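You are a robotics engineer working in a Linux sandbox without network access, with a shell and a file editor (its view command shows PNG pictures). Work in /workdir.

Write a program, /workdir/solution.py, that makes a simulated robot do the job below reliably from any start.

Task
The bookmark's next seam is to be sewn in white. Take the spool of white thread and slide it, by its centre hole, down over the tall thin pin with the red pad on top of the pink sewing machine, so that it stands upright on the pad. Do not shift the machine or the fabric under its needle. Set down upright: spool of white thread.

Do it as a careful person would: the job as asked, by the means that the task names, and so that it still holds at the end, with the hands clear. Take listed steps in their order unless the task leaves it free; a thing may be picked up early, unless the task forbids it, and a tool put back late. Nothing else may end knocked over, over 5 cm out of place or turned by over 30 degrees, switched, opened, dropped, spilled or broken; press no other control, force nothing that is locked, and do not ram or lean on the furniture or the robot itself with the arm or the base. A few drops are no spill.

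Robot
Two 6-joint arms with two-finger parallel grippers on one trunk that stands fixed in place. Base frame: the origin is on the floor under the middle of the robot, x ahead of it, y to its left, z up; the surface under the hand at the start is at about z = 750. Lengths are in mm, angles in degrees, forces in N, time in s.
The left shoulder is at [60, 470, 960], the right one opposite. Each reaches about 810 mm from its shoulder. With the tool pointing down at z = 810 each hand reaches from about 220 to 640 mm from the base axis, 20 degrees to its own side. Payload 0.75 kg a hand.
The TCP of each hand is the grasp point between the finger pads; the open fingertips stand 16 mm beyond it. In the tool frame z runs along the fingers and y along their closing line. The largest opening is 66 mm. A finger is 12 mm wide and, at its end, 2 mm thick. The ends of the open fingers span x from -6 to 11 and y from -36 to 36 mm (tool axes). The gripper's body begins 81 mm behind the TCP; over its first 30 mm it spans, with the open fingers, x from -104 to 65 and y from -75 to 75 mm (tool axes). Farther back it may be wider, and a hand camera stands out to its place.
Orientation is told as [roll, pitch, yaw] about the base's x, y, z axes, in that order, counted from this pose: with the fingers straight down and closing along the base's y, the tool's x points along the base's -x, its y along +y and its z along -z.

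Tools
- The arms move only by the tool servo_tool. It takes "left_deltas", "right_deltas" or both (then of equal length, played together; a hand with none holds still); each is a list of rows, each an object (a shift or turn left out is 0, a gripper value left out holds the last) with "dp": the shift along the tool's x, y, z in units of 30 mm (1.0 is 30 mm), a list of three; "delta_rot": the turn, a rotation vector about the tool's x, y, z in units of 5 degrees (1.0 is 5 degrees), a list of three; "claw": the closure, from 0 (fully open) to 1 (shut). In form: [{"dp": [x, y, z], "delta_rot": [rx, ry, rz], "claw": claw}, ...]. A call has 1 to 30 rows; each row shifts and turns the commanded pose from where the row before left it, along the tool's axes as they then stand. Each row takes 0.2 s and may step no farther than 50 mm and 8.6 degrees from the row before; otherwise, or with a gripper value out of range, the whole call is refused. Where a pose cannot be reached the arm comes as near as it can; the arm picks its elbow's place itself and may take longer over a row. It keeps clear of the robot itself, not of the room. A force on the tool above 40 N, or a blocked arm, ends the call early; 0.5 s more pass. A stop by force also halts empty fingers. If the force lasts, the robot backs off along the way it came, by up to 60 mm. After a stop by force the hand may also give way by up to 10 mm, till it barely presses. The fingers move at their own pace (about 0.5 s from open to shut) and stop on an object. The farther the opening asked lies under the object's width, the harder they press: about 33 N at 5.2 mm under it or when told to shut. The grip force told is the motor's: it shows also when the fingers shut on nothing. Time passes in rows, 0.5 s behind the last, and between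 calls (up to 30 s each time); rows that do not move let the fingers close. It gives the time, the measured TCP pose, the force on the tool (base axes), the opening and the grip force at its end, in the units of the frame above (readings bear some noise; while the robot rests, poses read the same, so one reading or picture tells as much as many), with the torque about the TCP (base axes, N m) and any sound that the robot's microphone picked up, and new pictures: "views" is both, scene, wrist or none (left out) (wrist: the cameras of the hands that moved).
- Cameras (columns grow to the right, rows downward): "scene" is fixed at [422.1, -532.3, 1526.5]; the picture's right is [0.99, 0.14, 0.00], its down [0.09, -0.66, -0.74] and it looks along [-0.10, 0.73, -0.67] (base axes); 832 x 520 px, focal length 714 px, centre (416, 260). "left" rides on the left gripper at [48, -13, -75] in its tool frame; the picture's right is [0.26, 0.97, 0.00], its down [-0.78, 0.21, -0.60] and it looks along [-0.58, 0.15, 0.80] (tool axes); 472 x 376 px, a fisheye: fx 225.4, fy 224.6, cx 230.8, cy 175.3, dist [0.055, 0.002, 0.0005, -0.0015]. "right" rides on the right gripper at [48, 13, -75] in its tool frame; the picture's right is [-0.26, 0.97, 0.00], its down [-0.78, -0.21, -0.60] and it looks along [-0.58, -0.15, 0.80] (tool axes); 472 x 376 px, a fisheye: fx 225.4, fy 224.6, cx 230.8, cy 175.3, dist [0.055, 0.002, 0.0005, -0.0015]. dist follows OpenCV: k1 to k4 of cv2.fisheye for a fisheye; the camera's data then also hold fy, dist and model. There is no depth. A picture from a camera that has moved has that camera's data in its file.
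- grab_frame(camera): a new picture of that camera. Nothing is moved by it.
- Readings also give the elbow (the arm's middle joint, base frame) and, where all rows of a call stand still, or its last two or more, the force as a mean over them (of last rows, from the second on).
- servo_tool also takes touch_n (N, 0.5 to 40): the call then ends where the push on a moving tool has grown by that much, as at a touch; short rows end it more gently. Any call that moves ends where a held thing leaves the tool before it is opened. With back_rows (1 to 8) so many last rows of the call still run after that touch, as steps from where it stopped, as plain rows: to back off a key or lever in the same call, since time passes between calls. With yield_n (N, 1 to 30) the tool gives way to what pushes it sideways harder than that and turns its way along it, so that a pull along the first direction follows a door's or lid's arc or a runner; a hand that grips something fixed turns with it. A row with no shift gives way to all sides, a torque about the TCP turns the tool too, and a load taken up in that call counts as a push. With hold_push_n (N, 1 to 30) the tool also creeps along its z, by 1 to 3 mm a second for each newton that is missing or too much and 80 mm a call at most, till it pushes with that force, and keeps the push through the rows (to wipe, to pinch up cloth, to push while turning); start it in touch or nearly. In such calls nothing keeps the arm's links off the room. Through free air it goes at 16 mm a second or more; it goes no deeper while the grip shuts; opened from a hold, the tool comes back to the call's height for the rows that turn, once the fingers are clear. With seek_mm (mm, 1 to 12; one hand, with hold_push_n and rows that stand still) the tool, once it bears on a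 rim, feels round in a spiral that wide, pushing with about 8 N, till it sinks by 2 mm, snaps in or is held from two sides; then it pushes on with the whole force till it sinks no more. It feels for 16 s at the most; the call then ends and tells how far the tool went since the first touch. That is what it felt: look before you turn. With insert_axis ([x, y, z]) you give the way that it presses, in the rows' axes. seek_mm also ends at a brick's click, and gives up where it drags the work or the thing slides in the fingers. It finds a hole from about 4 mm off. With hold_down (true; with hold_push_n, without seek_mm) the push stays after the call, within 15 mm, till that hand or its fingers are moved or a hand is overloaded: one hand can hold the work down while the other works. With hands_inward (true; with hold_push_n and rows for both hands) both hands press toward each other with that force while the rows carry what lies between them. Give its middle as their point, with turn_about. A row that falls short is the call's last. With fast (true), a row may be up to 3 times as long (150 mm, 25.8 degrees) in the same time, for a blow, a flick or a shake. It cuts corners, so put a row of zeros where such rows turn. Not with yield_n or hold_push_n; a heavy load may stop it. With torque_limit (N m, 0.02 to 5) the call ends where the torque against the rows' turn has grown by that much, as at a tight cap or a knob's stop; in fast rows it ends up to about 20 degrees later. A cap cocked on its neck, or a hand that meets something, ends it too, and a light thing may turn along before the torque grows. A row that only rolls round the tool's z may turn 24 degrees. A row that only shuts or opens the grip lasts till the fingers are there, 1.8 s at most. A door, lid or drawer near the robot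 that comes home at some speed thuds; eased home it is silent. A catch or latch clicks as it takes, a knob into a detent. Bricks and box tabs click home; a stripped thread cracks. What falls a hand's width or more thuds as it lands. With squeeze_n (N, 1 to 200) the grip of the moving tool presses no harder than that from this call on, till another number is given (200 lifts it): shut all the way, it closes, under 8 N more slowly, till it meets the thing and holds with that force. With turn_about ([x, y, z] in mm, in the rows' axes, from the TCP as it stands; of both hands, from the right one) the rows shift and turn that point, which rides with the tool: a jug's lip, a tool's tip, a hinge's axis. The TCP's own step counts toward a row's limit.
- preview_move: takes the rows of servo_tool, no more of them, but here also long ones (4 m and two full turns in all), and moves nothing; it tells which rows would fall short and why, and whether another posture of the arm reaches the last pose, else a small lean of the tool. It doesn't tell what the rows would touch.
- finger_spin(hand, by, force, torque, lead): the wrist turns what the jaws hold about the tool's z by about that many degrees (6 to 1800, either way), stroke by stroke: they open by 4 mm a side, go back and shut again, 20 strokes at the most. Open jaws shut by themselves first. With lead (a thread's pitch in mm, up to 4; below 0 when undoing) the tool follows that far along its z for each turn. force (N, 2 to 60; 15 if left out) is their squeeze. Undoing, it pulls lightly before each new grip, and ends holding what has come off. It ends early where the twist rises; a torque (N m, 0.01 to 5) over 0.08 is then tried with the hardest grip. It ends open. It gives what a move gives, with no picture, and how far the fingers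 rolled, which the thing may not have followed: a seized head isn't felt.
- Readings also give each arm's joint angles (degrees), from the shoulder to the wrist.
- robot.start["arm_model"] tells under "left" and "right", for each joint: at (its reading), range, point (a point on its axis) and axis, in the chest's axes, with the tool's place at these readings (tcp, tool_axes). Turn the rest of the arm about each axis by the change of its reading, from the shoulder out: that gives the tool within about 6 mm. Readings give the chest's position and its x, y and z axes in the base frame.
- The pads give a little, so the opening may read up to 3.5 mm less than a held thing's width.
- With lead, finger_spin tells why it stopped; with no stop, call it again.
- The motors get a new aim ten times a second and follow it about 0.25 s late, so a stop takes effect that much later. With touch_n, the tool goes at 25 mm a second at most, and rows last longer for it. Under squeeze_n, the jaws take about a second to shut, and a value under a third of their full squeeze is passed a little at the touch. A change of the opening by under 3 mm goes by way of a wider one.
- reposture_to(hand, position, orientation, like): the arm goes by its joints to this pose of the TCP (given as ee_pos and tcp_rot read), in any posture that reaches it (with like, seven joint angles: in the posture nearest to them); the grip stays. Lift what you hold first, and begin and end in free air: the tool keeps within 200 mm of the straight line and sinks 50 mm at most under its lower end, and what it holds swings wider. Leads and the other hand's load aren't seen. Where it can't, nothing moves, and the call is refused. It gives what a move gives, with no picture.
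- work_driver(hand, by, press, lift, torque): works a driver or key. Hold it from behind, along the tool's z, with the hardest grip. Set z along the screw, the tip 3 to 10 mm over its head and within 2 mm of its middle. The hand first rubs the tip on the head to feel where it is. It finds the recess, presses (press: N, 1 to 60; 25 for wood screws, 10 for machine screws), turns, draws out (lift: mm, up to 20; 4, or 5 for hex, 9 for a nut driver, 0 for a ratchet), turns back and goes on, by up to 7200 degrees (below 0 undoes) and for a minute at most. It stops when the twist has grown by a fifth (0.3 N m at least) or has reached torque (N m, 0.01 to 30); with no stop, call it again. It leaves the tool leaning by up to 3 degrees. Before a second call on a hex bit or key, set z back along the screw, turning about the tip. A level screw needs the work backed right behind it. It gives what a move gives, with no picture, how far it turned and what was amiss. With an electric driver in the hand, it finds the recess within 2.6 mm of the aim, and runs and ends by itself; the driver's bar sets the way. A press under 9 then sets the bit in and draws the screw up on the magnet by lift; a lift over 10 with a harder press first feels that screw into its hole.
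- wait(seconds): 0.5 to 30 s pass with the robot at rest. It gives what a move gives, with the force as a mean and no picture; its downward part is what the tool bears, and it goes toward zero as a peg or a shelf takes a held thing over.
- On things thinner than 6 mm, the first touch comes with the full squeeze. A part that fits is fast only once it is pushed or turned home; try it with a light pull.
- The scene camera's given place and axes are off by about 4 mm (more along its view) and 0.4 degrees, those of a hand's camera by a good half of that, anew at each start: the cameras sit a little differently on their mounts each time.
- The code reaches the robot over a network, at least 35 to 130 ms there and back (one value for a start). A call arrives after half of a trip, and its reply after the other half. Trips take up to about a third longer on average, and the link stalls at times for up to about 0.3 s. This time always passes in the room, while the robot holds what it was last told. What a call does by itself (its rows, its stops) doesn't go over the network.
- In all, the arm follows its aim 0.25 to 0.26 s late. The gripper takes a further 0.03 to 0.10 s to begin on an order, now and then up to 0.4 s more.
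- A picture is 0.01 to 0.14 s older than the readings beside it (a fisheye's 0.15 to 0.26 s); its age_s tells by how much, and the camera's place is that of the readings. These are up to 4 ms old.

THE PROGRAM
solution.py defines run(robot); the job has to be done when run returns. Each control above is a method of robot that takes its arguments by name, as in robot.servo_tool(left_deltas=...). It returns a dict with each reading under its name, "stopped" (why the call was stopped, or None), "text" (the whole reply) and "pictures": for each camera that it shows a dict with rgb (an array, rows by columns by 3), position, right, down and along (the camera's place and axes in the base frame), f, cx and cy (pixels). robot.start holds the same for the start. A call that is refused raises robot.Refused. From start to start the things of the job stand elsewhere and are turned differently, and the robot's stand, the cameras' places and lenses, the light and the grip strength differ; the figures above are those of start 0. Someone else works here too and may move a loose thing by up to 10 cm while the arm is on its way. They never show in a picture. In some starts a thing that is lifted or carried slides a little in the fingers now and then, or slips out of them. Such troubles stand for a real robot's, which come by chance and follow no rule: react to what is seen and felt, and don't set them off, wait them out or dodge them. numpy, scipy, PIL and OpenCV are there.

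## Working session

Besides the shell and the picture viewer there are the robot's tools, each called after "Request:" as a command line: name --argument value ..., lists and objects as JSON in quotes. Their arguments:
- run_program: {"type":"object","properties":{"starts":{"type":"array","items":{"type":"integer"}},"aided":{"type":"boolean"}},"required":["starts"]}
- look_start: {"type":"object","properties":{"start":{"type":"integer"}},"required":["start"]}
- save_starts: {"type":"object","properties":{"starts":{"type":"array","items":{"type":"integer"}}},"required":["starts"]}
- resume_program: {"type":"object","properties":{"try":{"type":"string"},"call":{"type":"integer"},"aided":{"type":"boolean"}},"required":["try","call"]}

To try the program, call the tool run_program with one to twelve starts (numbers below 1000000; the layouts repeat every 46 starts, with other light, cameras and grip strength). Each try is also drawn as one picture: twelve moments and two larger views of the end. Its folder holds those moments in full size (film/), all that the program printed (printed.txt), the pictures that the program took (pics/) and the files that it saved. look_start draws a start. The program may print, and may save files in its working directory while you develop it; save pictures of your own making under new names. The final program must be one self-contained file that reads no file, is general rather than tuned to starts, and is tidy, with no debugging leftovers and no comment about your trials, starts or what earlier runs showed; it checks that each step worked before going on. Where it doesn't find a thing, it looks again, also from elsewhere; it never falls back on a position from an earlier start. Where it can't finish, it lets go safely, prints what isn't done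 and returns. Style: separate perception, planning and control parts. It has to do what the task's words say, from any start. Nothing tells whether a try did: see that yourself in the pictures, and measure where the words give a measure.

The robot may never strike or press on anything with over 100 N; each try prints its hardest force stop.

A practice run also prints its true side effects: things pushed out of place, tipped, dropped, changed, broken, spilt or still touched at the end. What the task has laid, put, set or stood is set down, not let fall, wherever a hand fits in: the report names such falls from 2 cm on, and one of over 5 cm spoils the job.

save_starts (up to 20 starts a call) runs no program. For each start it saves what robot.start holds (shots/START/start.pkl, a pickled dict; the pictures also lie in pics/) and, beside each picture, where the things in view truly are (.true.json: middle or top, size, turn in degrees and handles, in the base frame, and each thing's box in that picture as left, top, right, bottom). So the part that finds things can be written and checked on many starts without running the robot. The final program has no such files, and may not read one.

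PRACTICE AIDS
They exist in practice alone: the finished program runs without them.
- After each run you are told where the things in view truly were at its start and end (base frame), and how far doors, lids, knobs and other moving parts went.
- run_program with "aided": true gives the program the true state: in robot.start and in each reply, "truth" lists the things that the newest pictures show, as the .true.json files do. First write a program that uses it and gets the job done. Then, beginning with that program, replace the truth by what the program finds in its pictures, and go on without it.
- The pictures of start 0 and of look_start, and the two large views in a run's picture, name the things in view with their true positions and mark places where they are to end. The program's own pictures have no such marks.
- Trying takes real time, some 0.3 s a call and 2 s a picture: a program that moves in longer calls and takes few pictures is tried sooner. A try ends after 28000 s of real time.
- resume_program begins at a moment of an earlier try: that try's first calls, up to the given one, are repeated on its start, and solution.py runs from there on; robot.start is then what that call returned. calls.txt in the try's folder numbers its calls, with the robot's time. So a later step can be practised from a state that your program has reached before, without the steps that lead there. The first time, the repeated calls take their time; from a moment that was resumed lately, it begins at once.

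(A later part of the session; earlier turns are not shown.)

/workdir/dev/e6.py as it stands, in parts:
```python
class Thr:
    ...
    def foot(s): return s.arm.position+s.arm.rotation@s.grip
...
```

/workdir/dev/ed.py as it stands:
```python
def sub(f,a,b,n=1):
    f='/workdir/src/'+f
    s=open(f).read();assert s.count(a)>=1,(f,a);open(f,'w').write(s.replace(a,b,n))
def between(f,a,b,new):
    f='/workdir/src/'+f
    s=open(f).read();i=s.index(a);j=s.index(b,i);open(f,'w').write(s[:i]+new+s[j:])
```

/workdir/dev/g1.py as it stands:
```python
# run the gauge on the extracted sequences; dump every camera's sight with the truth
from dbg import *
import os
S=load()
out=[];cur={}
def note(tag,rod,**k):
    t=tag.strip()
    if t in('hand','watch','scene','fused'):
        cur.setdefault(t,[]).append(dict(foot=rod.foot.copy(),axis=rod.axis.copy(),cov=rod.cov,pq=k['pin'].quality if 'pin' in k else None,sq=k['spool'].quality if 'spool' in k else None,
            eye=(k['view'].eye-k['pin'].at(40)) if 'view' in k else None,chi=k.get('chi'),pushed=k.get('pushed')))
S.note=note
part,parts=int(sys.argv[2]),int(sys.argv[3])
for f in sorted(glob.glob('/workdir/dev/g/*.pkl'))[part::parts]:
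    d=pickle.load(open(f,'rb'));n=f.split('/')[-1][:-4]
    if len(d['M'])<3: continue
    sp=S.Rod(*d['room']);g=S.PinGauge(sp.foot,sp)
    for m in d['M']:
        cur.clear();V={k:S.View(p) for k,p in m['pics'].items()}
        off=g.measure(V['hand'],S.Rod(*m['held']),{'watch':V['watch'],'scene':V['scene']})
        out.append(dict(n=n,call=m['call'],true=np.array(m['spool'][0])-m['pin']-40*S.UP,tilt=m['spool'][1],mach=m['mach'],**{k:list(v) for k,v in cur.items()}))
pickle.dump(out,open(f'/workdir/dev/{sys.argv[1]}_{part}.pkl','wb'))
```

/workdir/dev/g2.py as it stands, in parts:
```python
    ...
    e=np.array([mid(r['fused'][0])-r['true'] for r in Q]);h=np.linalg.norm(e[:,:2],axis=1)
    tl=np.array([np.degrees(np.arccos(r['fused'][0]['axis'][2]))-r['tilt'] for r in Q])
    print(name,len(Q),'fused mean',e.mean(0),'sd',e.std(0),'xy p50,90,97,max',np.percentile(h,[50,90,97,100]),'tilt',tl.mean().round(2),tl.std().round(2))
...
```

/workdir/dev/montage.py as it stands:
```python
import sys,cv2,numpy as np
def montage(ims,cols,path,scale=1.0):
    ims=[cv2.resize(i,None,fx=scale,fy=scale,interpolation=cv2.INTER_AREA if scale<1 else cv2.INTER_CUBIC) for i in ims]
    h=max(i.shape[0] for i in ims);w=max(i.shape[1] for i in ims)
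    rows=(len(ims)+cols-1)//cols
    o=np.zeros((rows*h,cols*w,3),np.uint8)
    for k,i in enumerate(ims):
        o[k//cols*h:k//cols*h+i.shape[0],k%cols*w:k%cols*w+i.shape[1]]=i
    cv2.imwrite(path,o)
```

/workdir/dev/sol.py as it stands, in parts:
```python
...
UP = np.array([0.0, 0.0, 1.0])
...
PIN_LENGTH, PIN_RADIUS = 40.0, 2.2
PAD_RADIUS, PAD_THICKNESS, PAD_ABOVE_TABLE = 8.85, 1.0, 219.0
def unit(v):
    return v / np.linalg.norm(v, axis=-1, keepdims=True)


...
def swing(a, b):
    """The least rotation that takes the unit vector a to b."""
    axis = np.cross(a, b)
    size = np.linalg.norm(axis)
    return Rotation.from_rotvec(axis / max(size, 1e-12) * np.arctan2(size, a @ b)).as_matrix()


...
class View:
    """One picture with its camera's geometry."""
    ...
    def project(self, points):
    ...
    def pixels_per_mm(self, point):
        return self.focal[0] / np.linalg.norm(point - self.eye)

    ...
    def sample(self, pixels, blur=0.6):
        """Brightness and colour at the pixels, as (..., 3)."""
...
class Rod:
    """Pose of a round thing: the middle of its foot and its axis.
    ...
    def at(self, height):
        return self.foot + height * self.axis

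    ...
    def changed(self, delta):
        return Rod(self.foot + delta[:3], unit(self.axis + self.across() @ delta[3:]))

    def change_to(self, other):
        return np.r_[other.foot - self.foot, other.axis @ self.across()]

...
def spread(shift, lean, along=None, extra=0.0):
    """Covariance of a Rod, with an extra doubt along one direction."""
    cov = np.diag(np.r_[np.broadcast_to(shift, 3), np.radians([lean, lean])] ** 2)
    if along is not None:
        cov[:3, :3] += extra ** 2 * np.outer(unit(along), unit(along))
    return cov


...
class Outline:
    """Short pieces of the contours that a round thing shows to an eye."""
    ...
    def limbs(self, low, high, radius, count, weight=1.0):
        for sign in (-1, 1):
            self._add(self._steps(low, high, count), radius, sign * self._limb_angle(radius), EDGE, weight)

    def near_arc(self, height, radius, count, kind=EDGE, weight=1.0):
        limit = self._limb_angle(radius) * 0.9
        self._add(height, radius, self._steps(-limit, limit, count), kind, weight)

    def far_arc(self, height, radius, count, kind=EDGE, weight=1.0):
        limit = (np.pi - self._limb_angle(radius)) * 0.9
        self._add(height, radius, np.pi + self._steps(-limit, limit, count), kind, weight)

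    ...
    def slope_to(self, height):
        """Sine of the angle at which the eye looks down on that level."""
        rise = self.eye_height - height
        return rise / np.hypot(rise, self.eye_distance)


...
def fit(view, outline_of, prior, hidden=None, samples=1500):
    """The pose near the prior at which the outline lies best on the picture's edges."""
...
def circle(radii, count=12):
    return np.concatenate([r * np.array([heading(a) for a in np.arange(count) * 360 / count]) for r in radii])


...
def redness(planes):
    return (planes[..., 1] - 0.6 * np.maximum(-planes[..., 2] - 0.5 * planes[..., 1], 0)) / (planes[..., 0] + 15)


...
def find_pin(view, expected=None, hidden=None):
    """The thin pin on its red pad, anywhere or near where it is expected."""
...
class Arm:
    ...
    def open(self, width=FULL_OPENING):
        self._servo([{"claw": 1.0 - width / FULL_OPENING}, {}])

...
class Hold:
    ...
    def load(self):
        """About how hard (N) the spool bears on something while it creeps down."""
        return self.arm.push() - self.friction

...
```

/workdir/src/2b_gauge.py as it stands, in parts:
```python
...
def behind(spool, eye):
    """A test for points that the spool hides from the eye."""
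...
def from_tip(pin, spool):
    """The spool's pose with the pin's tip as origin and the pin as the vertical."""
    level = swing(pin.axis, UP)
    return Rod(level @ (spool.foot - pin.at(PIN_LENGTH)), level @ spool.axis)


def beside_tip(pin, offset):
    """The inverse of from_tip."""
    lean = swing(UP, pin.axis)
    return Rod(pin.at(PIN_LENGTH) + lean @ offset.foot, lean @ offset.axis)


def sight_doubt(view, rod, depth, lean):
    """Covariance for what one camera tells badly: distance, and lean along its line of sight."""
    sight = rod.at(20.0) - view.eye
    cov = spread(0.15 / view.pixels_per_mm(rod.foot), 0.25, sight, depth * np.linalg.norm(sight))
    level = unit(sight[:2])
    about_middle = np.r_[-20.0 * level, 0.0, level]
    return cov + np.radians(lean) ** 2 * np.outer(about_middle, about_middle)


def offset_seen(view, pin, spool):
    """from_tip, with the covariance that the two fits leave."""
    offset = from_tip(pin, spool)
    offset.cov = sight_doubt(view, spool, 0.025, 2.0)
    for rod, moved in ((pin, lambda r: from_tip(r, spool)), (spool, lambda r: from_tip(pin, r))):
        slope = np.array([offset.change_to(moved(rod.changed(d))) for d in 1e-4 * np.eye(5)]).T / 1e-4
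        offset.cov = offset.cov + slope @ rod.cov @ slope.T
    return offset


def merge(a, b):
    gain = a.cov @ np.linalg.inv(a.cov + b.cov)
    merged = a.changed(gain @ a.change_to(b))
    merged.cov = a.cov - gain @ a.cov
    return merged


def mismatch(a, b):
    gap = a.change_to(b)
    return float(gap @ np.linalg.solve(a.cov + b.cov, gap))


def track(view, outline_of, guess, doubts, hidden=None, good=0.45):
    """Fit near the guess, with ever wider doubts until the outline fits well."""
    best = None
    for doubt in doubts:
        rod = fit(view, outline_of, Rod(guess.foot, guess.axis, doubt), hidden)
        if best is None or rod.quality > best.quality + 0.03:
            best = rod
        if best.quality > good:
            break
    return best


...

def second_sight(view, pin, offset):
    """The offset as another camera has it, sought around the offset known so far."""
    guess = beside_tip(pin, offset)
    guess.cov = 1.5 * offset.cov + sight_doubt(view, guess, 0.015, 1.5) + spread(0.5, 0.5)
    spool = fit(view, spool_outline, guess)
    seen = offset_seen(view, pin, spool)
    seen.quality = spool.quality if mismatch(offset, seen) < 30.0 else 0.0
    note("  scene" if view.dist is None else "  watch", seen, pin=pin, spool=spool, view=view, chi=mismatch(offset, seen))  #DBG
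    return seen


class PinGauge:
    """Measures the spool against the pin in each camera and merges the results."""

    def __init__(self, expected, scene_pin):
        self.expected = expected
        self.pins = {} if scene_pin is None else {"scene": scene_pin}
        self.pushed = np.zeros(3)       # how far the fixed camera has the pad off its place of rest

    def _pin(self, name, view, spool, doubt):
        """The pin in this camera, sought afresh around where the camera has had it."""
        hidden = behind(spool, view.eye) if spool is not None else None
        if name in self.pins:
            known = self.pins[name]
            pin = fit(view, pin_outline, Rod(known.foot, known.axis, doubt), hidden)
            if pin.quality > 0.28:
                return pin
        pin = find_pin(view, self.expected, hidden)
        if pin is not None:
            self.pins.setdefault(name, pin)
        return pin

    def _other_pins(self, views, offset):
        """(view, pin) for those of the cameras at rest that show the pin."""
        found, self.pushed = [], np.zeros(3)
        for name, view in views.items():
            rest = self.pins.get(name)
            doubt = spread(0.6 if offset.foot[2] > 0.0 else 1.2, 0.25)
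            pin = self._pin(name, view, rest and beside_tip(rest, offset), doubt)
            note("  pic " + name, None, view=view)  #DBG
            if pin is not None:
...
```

```bash
cd /workdir/dev; cat > p7.py <<'E'
from ed import *
f='2b_gauge.py'
between(f,'def sight_doubt(view','def track(view','''def sight_doubt(view, rod, depth, lean):
    """Covariance for what one camera tells badly: distance, and lean along its line of sight."""
    sight = rod.at(20.0) - view.eye
    cov = spread(0.15 / view.pixels_per_mm(rod.foot), 0.25, sight, depth * np.linalg.norm(sight))
    level = unit(sight[:2])
    about_middle = np.r_[-20.0 * level, 0.0, level]
    return cov + np.radians(lean) ** 2 * np.outer(about_middle, about_middle)


def offset_seen(view, pin, spool):
    """from_tip, with the covariance that the two fits leave; from near, reflections in the pin mislead them."""
    offset = from_tip(pin, spool)
    offset.cov, offset.quality = sight_doubt(view, spool, 0.025, 2.0), spool.quality
    offset.cov += spread(0.4, 0.4) if view.dist is None else spread([0.8, 0.8, 1.3], 1.5, spool.foot - view.eye, 3.0)
    for rod, moved in ((pin, lambda r: from_tip(r, spool)), (spool, lambda r: from_tip(pin, r))):
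        slope = np.array([offset.change_to(moved(rod.changed(d))) for d in 1e-4 * np.eye(5)]).T / 1e-4
        offset.cov += slope @ rod.cov @ slope.T
    return offset


def consensus(sights):
    """The pose that several sights agree on; one that is at odds with the rest counts for less."""
    changes = np.array([sights[0].change_to(sight) for sight in sights])
    information = weights = np.linalg.inv([sight.cov for sight in sights])
    for _ in range(4):
        cov = np.linalg.inv(weights.sum(0))
        change = cov @ np.einsum("nij,nj->i", weights, changes)
        odds = np.einsum("ni,nij,nj->n", changes - change, information, changes - change)
        weights = information / (1.0 + odds[:, None, None] / 5.0)
    return replace(sights[0].changed(change), cov=cov)


''')
between(f,'def second_sight(view','ZZZEND','''X''') if False else None
s=open('/workdir/src/'+f).read()
s=s[:s.index('def second_sight(view')]+'''def second_sight(view, pin, offset):
    """The offset as another camera has it, sought around the offset known so far."""
    guess = beside_tip(pin, offset)
    guess.cov = 1.5 * offset.cov + sight_doubt(view, guess, 0.015, 1.5) + spread([0.5, 0.5, 1.5], 0.5)
    spool = fit(view, spool_outline, guess)
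    note("  scene" if view.dist is None else "  watch", offset_seen(view, pin, spool), pin=pin, spool=spool, view=view)  #DBG
    return offset_seen(view, pin, spool)


def pad_mismatch(before, now, points, shifts):
    """For each shift, how badly the colours at the shifted points match those that the points had before."""
    old, new = before.sample(before.project(points), 0.8), now.sample(now.project(points + shifts[:, None]), 0.8)
    in_shade = [(planes[..., 0] < 70.0) & (redness(planes) < 0.15) for planes in (old, new)]
    difference = np.where(in_shade[0] | in_shade[1], 0.05, redness(new) - redness(old))
    return 0.5 * np.log1p((difference / 0.05) ** 2).sum(1)


class PinGauge:
    """Measures the spool against the pin in each camera, and watches the pad for a push on the machine."""
    ROCKING = np.array([(x, y, 0.2 * np.hypot(x, y)) for x, y in product(np.arange(-5.0, 5.1, 0.2), repeat=2)])

    def __init__(self, expected, scene_pin):
        self.expected = expected
        self.pins = {} if scene_pin is None else {"scene": scene_pin}
        self.at_rest = {}       # (picture, pin) of the cameras that stand still, from before the pin was touched

    def _pin(self, name, view, spool, doubts):
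        """The pin in this camera, sought afresh around where the camera has had it."""
        hidden = behind(spool, view.eye) if spool is not None else None
        if name in self.pins:
            pin = track(view, pin_outline, self.pins[name], doubts, hidden, good=0.62)
            if pin.quality > 0.28:
                return pin
        pin = find_pin(view, self.expected, hidden)
        if pin is not None:
            self.pins.setdefault(name, pin)
        return pin

    def measure(self, hand_view, spool, other_views):
        """The pose from the pin's tip of the spool that the hand's camera shows, or None."""
        doubts = [spread(2.5, 1.2), spread(3.0, 2.0, spool.foot - hand_view.eye, 8.0)]
        pin = self._pin("hand", hand_view, spool, doubts)
        if pin is None:
            return None
        sights, others = [offset_seen(hand_view, pin, spool)], {}
        note("  hand", sights[0], pin=pin, spool=spool, view=hand_view)  #DBG
        for name, view in other_views.items():
            offset, known = consensus(sights), self.pins.get(name)
            doubt = spread(0.6 if offset.foot[2] > 0.0 else 1.2, 0.25)
            pin = self._pin(name, view, known and beside_tip(known, offset), [doubt])
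            if pin is not None:
                others[name] = (view, pin)
                seen = second_sight(view, pin, offset)
                if seen.quality > 0.27:
                    sights.append(seen)
        offset, axis = consensus(sights), self.pins["hand"].axis
        self.pins["hand"] = Rod(spool.foot - swing(UP, axis) @ offset.foot - PIN_LENGTH * axis, axis)
        if offset.foot[2] > 4.0:
            self.at_rest = others
        note("fused", offset)  #DBG
        return offset

    def push(self, views, offset):
        """How far the spool, at that offset, has rocked the pad from its place of rest."""
        cost = 0.1 * (self.ROCKING ** 2).sum(1)
        for name, (before, pin) in self.at_rest.items():
            points = pin.foot + circle(PAD_RADIUS + np.array([-1.5, 0.0, 1.5]), 32)
            points = points[~behind(beside_tip(pin, offset), before.eye)(points)]
            if len(points) > 20:
                cost += pad_mismatch(before, views[name], points, self.ROCKING)
        likelihood = np.exp(cost.min() - cost)
        return likelihood @ self.ROCKING[:, :2] / likelihood.sum()


'''
open('/workdir/src/'+f,'w').write(s)
E
cat ed.py; python p7.py
python - <<'E'
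s=open('/workdir/dev/g1.py').read()
s=s.replace("{'watch':V['watch'],'scene':V['scene']})","{'scene':V['scene'],'watch':V['watch']})\n        push=None\n        if off is not None and off.foot[2]<4:\n            R0=g.at_rest;push={'both':g.push(V,off)}\n            for k in R0: g.at_rest={k:R0[k]};push[k]=g.push(V,off)\n            g.at_rest=R0")
s=s.replace("mach=m['mach'],","mach=m['mach'],push=push,pin=m['pin'],pin0=m['pin0'],")
open('/workdir/dev/g1.py','w').write(s)
E
sed -i "s/-r\['tilt'\] for/-min(r['tilt'],180-r['tilt']) for/" g2.py
time (python g1.py b 0 2 & sleep 3; python g1.py b 1 2; wait); python g2.py a; python g2.py b v
```

```text
def sub(f,a,b,n=1):
    f='/workdir/src/'+f
    s=open(f).read();assert s.count(a)>=1,(f,a);open(f,'w').write(s.replace(a,b,n))
def between(f,a,b,new):
    f='/workdir/src/'+f
    s=open(f).read();i=s.index(a);j=s.index(b,i);open(f,'w').write(s[:i]+new+s[j:])
far 93 fused mean [ 0.17 -0.31  1.79] sd [1.41 1.4  1.47] xy p50,90,97,max [ 1.21  2.33  3.33 12.37] tilt -0.81 0.97
tip 96 fused mean [-0.11  0.05  2.15] sd [1.72 1.45 2.19] xy p50,90,97,max [0.99 2.4  6.88 9.82] tilt -0.81 1.18
on 122 fused mean [-0.02 -0.13  0.98] sd [0.72 0.66 0.73] xy p50,90,97,max [0.76 1.41 1.88 3.1 ] tilt -0.59 1.01
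far 93 fused mean [ 0.09 -0.36  1.73] sd [1.59 1.6  1.31] xy p50,90,97,max [ 1.    1.9   2.84 14.59] tilt -0.89 1.13
      021_start468 95 [-10.96  -9.62   7.55]
      021_start468 90 [-7.68 -8.66  6.96]
      024_start1015 38 [ 0.73 -4.24  5.22]
      019_start40 153 [-2.38  0.04  1.05]
   hand 93 lat,up,depth mean [ 0.25  2.23 -2.14] sd [1.41 1.86 3.66] mad [1.33 1.57 2.64] claimed [1.03 1.57 4.41]
   watch 93 lat,up,depth mean [ 0.46  2.24 -0.43] sd [2.02 1.94 4.09] mad [1.12 1.19 3.29] claimed [1.03 1.38 5.89]
   scene 85 lat,up,depth mean [0.39 0.93 3.82] sd [2.08 0.85 9.82] mad [0.68 0.78 9.67] claimed [ 0.56  0.55 18.56]
tip 96 fused mean [ 0.11 -0.21  1.55] sd [1.44 1.52 1.14] xy p50,90,97,max [ 0.89  1.6   2.12 17.98] tilt -0.75 1.23
      021_start468 106 [-12.9  -12.53   6.64]
      013_start10 97 [-1.05  2.27  1.72]
      011_start5 39 [-2.02 -1.25 -1.07]
      022_start497 41 [-0.83  1.9   4.46]
   hand 96 lat,up,depth mean [ 0.06  1.45 -1.09] sd [1.08 1.82 2.21] mad [1.33 1.04 1.62] claimed [1.01 1.6  4.02]
   watch 96 lat,up,depth mean [0.28 1.94 0.23] sd [1.81 1.79 4.59] mad [0.9 1.1 4.6] claimed [1.02 1.38 5.83]
   scene 87 lat,up,depth mean [0.27 0.77 1.33] sd [2.   0.79 9.74] mad [0.7  0.69 8.52] claimed [ 0.55  0.55 18.17]
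on 122 fused mean [ 0.11 -0.07  0.99] sd [0.72 0.63 1.16] xy p50,90,97,max [0.75 1.42 2.33 2.83] tilt -0.3 1.28
      013_start27 57 [-2.4  -1.5  10.01]
      022_start497 73 [2.08 1.44 4.06]
      013_start10 106 [-2.36  0.82  1.25]
      018_start43 62 [-2.11 -1.23 -0.68]
   hand 122 lat,up,depth mean [-0.01  0.58 -0.3 ] sd [0.94 0.8  0.71] mad [1.03 0.74 0.71] claimed [1.04 1.56 3.93]
   watch 122 lat,up,depth mean [ 0.17  1.47 -0.1 ] sd [0.79 1.75 4.44] mad [0.78 1.03 4.79] claimed [1.02 1.38 5.96]
   scene 110 lat,up,depth mean [ 0.27  0.6  -0.6 ] sd [0.8  0.94 9.32] mad [0.59 0.67 9.89] claimed [ 0.57  0.55 18.6 ]
real	3m33.598s
user	6m21.206s
sys	0m1.443s
```

```bash
cd /workdir/dev; sed -i "s/{'watch':V\['watch'\],'scene':V\['scene'\]}/{'scene':V['scene'],'watch':V['watch']}/" g3.py; python - <<'E'
import pickle
for n in('021_start468','013_start27','022_start497'): print(n,[m['call'] for m in pickle.load(open(f'/workdir/dev/g/{n}.pkl','rb'))['M']])
E
python g3.py 013_start27 57 | cut -c1-140; cp ../view/g3.png /tmp/a.png; python g3.py 022_start497 73 | cut -c1-140; cp ../view/g3.png /tmp/b.png; python g3.py 021_start468 85,90,95,106 | cut -c1-140; python -c "
import cv2,numpy as np
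cv2.imwrite('/workdir/view/g3.png',np.hstack([cv2.imread(f) for f in('/tmp/a.png','/tmp/b.png','/workdir/view/g3.png')]))"
```

```text
021_start468 [85, 90, 95, 106, 118, 128]
013_start27 [26, 30, 34, 44, 57, 67]
022_start497 [36, 41, 46, 54, 73, 81]
== 57 TRUE foot~ [ 0.  2. -8.] 5
  hand [-0.56  0.1  -7.74] lean[-1.43  3.07] pin.q=0.58 [513.57  53.33 967.38] [1.71 0.9 ] spool.q=0.57
  scene [-2.16  0.04  0.82] lean[ 2.52 -1.26] pin.q=0.35 [517.01  51.63 970.52] [-0.05 -0.19] spool.q=0.36
  watch [-1.49  2.89  2.88] lean[ 2.39 -2.14] pin.q=0.55 [520.63  64.69 969.76] [1.97 2.59] spool.q=0.28
fused [-3.36  1.    2.04] lean[ 2.6  -1.36]
== 73 TRUE foot~ [ -2.   0. -17.] 3
  hand [ -1.68   1.33 -15.45] lean[-1.86  0.01] pin.q=0.60 [580.83  69.78 965.66] [3.81 5.36] spool.q=0.54
  scene [ 2.83  2.47 -9.13] lean[-4.4   0.77] pin.q=0.71 [568.2   61.2  967.34] [0.34 0.17] spool.q=0.54
  watch [-0.71  0.2  -8.07] lean[-2.32  1.85] pin.q=0.49 [597.17  85.49 963.81] [-6.36 -0.49] spool.q=0.30
fused [  1.46   0.92 -12.89] lean[-3.76  1.43]
== 85 TRUE foot~ [-32. -48.  25.] 2
  hand [-34.32 -49.67  32.08] lean[1.21 4.69] pin.q=0.70 [474.85  64.67 963.78] [-0.41 -2.97] spool.q=0.62
  scene [-34.41 -48.86  28.62] lean[0.12 3.94] pin.q=0.41 [473.32  55.86 967.9 ] [-0.24  0.19] spool.q=0.63
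  watch [-32.35 -51.87  27.56] lean[-0.51  3.17] pin.q=0.50 [470.89  56.84 960.92] [-0.28 -2.08] spool.q=0.44
fused [-34.12 -49.08  28.59] lean[-0.1   4.04]
== 90 TRUE foot~ [-1. -8. 14.] 8
  hand [-3.02 -8.94 20.22] lean[-0.1  -3.25] pin.q=0.62 [476.65  67.76 961.88] [-2.23 -3.44] spool.q=0.66
  scene [-13.75 -10.3   25.75] lean[ 2.49 -8.13] pin.q=0.44 [473.08  55.95 967.7 ] [-0.18  0.16] spool.q=0.42
  watch [ -8.12 -13.45  15.32] lean[-3.36 -6.66] pin.q=0.55 [470.62  56.71 960.97] [-0.35 -2.09] spool.q=0.25
fused [ -8.67 -14.5   21.07] lean[-0.03 -5.91]
== 95 TRUE foot~ [-2. -3. 15.] 6
  hand [-7.08 -7.44 22.58] lean[-1.98 -2.16] pin.q=0.65 [478.23  68.87 960.21] [-0.44 -2.06] spool.q=0.65
  scene [-10.8  -12.02  22.08] lean[-4.93 -2.72] pin.q=0.46 [473.14  56.08 967.68] [-0.23  0.13] spool.q=0.38
  watch [-11.12  -8.26  16.66] lean[-4.75 -2.66] pin.q=0.57 [470.63  56.76 961.  ] [-0.35 -2.14] spool.q=0.25
fused [-11.43 -11.44  22.64] lean[-4.19 -3.24]
== 106 TRUE foot~ [-1. -1.  3.] 5
  hand [-3.8  -4.38  9.57] lean[ 0.85 -0.28] pin.q=0.62 [477.41  67.54 961.4 ] [-2.31 -3.21] spool.q=0.66
  scene [-12.78 -15.88   7.69] lean[1.21 2.61] pin.q=0.38 [473.18  55.88 967.97] [-0.18  0.1 ] spool.q=0.34
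  watch [-15.75 -10.35   5.45] lean[0.33 3.02] pin.q=0.55 [470.73  56.88 961.16] [-0.36 -2.13] spool.q=0.18
fused [-14.46 -14.33   9.66] lean[1.54 2.2 ]
```

View /workdir/view/g3.png

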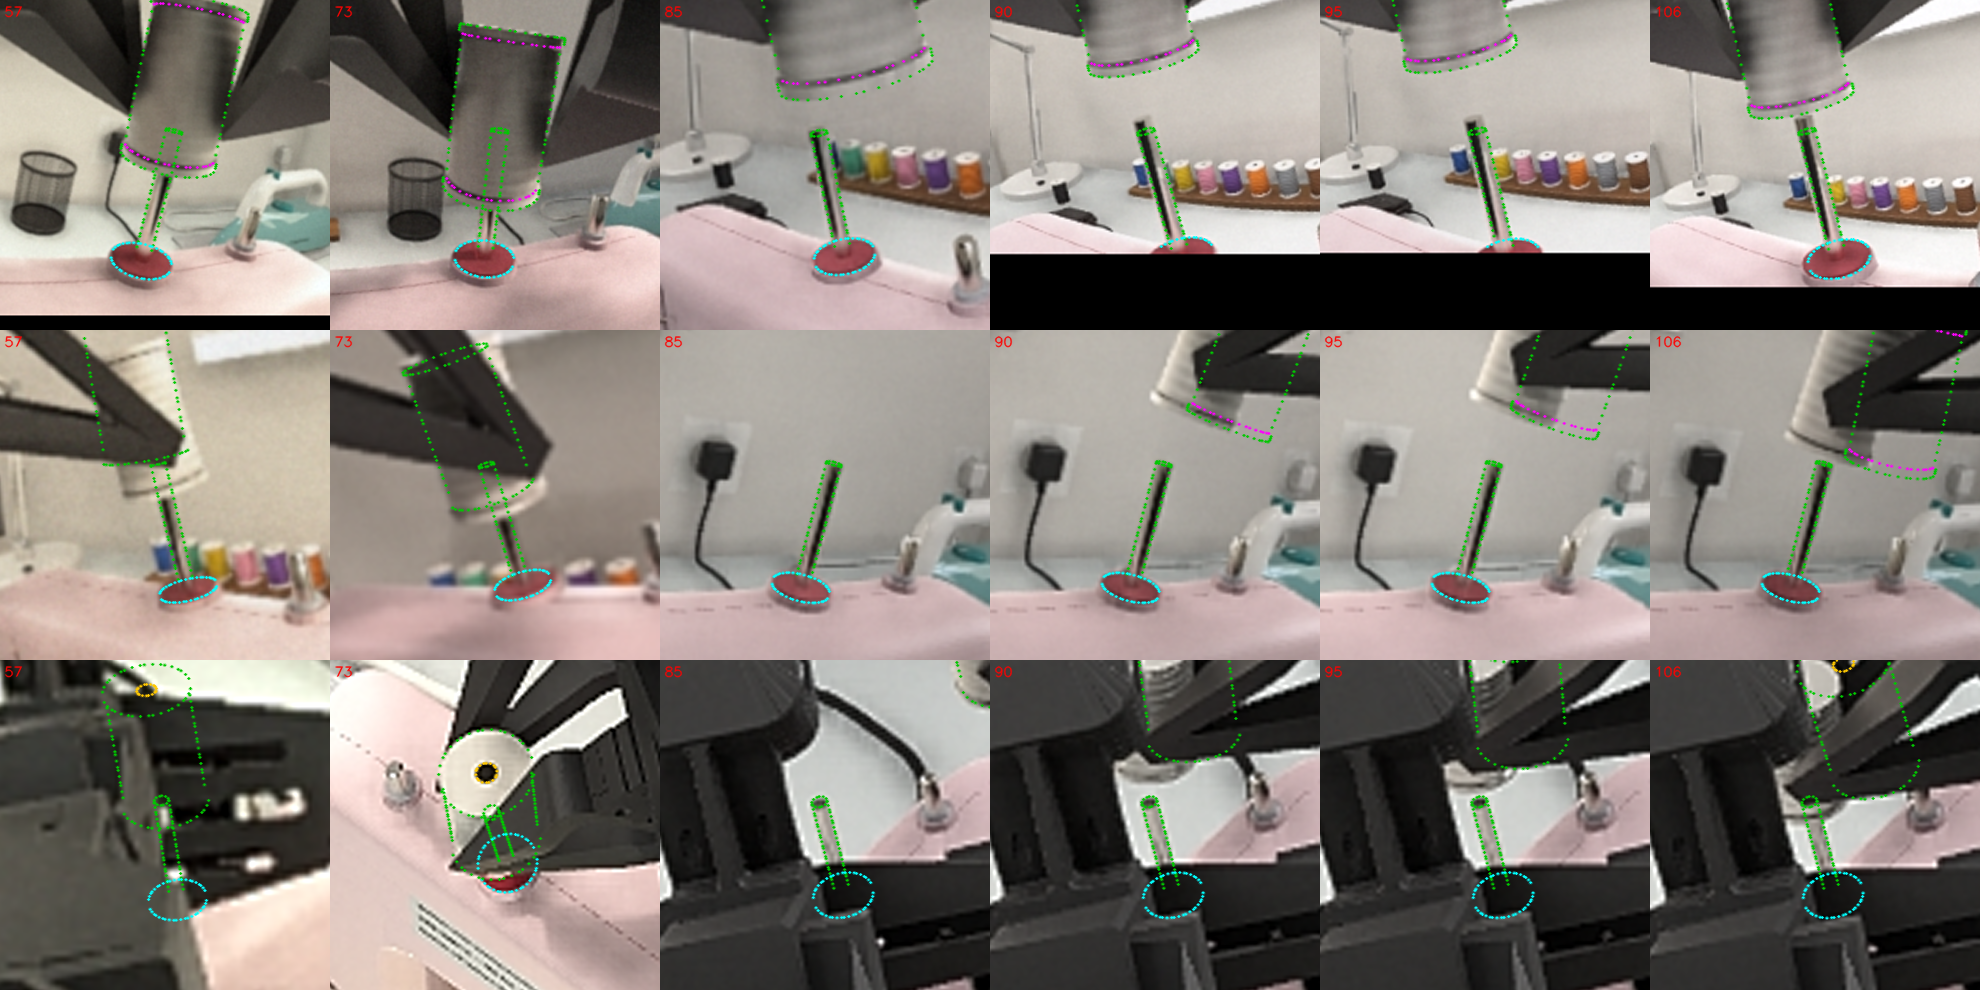

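```bash
cd /workdir/dev; cat > g7.py <<'E'
from dbg import *
S=load();S.note=lambda *a,**k:None
from multiprocessing import Pool
def mk(wl,wp,wt,r,mode=0):
    def pin_outline(rod, view):
        o = S.Outline(rod, view.eye)
        o.limbs(3.0, S.PIN_LENGTH, r, 8, wl)
        o.far_arc(0.0, S.PAD_RADIUS, 7, S.RED_INSIDE,wp)
        o.near_arc(-S.PAD_THICKNESS, S.PAD_RADIUS, 7, S.RED_INSIDE,wp)
        o.near_arc(S.PIN_LENGTH, r, 2,weight=wt)
        if o.slope_to(S.PIN_LENGTH) > 0.15:
            o.far_arc(S.PIN_LENGTH, r, 2,weight=wt)
        return o
    return pin_outline
VAR={k:mk(*k) for k in[(1,1,1,2.2),(1,1,1,2.0),(.5,1.5,1,2.2),(.5,1.5,1,2.0),(.5,1.5,2,2.0),(.3,2,1,2.0),(.5,1.5,1,1.85)]}
def one(f):
    d=pickle.load(open(f,'rb'));n=f.split('/')[-1][:-4];out=[]
    if len(d['M'])<3: return out
    for m in d['M']:
        true=np.array(m['spool'][0])-m['pin'];h=true[2]-61
        if not(-4<h<22 and np.linalg.norm(true[:2])<20): continue
        v=S.View(m['pics']['hand']);s=S.Rod(*m['held']);hid=S.behind(s,v.eye)
        rng=np.random.default_rng(m['call'])
        foot=s.at(21)-true+rng.normal(0,1.5,3)
        res={}
        for L,po in VAR.items():
            a=S.unit(np.r_[np.radians((-1.5,0)),1])
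            best=S.fit(v,po,S.Rod(foot+40*(S.UP-a)*[1,1,0],a,S.spread(3.,3.,foot-v.eye,8.)),hid)
            o=S.from_tip(best,s);e=o.at(21)+40*S.UP-true
            a=S.unit(s.at(21)-v.eye);l=S.unit(np.cross(a,S.UP));u=np.cross(l,a)
            res[L]=np.r_[np.array([l,u,a])@e,best.quality,np.degrees(np.arccos(o.axis[2]))-min(m['spool'][1],180-m['spool'][1])]
        out.append((n,h,res))
    return out
R=sum(Pool(2).map(one,sorted(glob.glob('/workdir/dev/g/*.pkl')),1),[])
for lo,hi in((-4,9),(9,22)):
  for L in R[0][2]:
    E=np.array([r[2][L] for r in R if lo<r[1]<=hi]);print(L,len(E),'lat,up,depth,q,tilt: mean',E.mean(0),'sd',E.std(0),'p97',np.percentile(abs(E[:,:3]),97,axis=0))
E
time python g7.py
cat > g8.py <<'E'
import pickle,glob,sys,numpy as np
np.set_printoptions(suppress=True,precision=2,linewidth=200)
R=sum((pickle.load(open(f,'rb')) for f in sorted(glob.glob(f'/workdir/dev/{sys.argv[1]}_?.pkl'))),[])
R=[r for r in R if 'fused' in r and -4<r['true'][2]-21<32 and np.linalg.norm(r['true'][:2])<20]
for c in('scene','watch'):
    E=[]
    for r in R:
        if c in r:
            s=r[c][-1];a=r['true']-s['eye'];a/=np.linalg.norm(a);e=s['foot']+21*s['axis']-r['true']-[0,0,1.5 if c=='watch' else .7]
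            E.append((s['sq'],s['pq'],np.linalg.norm(e-a*(e@a))))
    E=np.array(E)
    for k,nm in((0,'spool q'),(1,'pin q')):
        print(c,nm,'; '.join(f'{lo:.2f}: n{m.sum()} med{np.median(E[m,2]):.1f} bad{(E[m,2]>3.5).sum()}' for lo in np.arange(.15,.7,.05) if (m:=(E[:,k]>=lo)&(E[:,k]<lo+.05)).any()))
E
python g8.py b
```

```text
(1, 1, 1, 2.2) 77 lat,up,depth,q,tilt: mean [ 0.07  1.8  -1.45  0.58 -0.94] sd [1.02 2.52 3.46 0.06 1.97] p97 [ 1.92  7.43 10.86]
(1, 1, 1, 2.0) 77 lat,up,depth,q,tilt: mean [ 0.22  1.29 -0.93  0.58 -0.84] sd [1.01 2.09 2.94 0.05 1.74] p97 [1.72 7.32 8.37]
(0.5, 1.5, 1, 2.2) 77 lat,up,depth,q,tilt: mean [-0.06  0.67 -0.53  0.65 -0.48] sd [1.08 0.91 1.35 0.05 1.41] p97 [1.93 2.87 3.54]
(0.5, 1.5, 1, 2.0) 77 lat,up,depth,q,tilt: mean [ 0.04  0.54 -0.44  0.66 -0.43] sd [1.06 1.05 1.74 0.04 1.26] p97 [1.73 2.45 3.94]
(0.5, 1.5, 2, 2.0) 77 lat,up,depth,q,tilt: mean [ 0.16  0.66 -0.43  0.65 -0.58] sd [1.1  1.33 2.13 0.05 1.52] p97 [2.09 3.03 5.28]
(0.3, 2, 1, 2.0) 77 lat,up,depth,q,tilt: mean [-0.17  0.27 -0.28  0.69 -0.35] sd [1.22 1.25 1.46 0.05 1.34] p97 [1.81 2.98 3.84]
(0.5, 1.5, 1, 1.85) 77 lat,up,depth,q,tilt: mean [ 0.42  0.47 -0.17  0.66 -0.55] sd [0.8  0.98 2.08 0.04 1.53] p97 [1.66 2.25 6.19]
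(1, 1, 1, 2.2) 110 lat,up,depth,q,tilt: mean [ 0.34  3.41 -4.6   0.56 -1.05] sd [1.63 2.89 5.15 0.07 1.89] p97 [ 5.02  9.89 14.86]
(1, 1, 1, 2.0) 110 lat,up,depth,q,tilt: mean [ 0.47  1.98 -0.75  0.56 -1.73] sd [1.51 2.81 6.4  0.07 2.48] p97 [ 3.17  9.06 16.28]
(0.5, 1.5, 1, 2.2) 110 lat,up,depth,q,tilt: mean [ 0.27  2.44 -2.03  0.57 -1.33] sd [2.15 2.58 4.17 0.08 2.21] p97 [ 4.74  7.66 10.21]
(0.5, 1.5, 1, 2.0) 110 lat,up,depth,q,tilt: mean [ 0.64  1.5   0.24  0.58 -1.81] sd [1.89 2.69 5.2  0.08 2.23] p97 [ 5.68  6.66 12.46]
(0.5, 1.5, 2, 2.0) 110 lat,up,depth,q,tilt: mean [ 0.93  1.33 -0.28  0.58 -1.18] sd [2.54 3.22 6.78 0.07 3.38] p97 [ 7.    8.53 15.59]
(0.3, 2, 1, 2.0) 110 lat,up,depth,q,tilt: mean [ 0.46  1.08  0.32  0.59 -1.72] sd [1.68 2.5  5.05 0.09 2.07] p97 [ 5.19  6.05 11.6 ]
(0.5, 1.5, 1, 1.85) 110 lat,up,depth,q,tilt: mean [ 0.84  1.37  0.77  0.57 -1.91] sd [2.22 3.45 6.19 0.07 2.8 ] p97 [ 5.69  9.24 13.57]
scene spool q 0.20: n1 med1.1 bad0; 0.25: n3 med1.8 bad1; 0.30: n6 med0.9 bad1; 0.35: n2 med8.1 bad1; 0.40: n2 med6.6 bad1; 0.45: n6 med0.7 bad0; 0.50: n24 med0.7 bad0; 0.55: n45 med0.8 bad0; 0.60: n58 med0.9 bad0; 0.65: n19 med0.9 bad0
scene pin q 0.25: n2 med1.2 bad0; 0.30: n1 med1.0 bad0; 0.35: n1 med18.2 bad1; 0.40: n3 med1.2 bad1; 0.45: n1 med14.8 bad1; 0.50: n7 med0.6 bad0; 0.55: n14 med0.8 bad0; 0.60: n66 med1.0 bad1; 0.65: n48 med0.8 bad0
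watch spool q 0.15: n1 med15.9 bad1; 0.20: n8 med1.4 bad2; 0.25: n18 med1.6 bad4; 0.30: n17 med1.3 bad0; 0.35: n24 med1.7 bad4; 0.40: n49 med1.2 bad3; 0.45: n36 med1.0 bad1; 0.50: n22 med0.8 bad0; 0.55: n10 med1.2 bad0; 0.60: n4 med2.2 bad0
watch pin q 0.30: n1 med1.0 bad0; 0.35: n10 med3.5 bad5; 0.40: n37 med1.9 bad3; 0.45: n52 med1.1 bad2; 0.50: n66 med1.1 bad1; 0.55: n22 med1.8 bad4; 0.60: n1 med0.9 bad0
real	1m40.595s
user	3m16.023s
sys	0m1.543s
```

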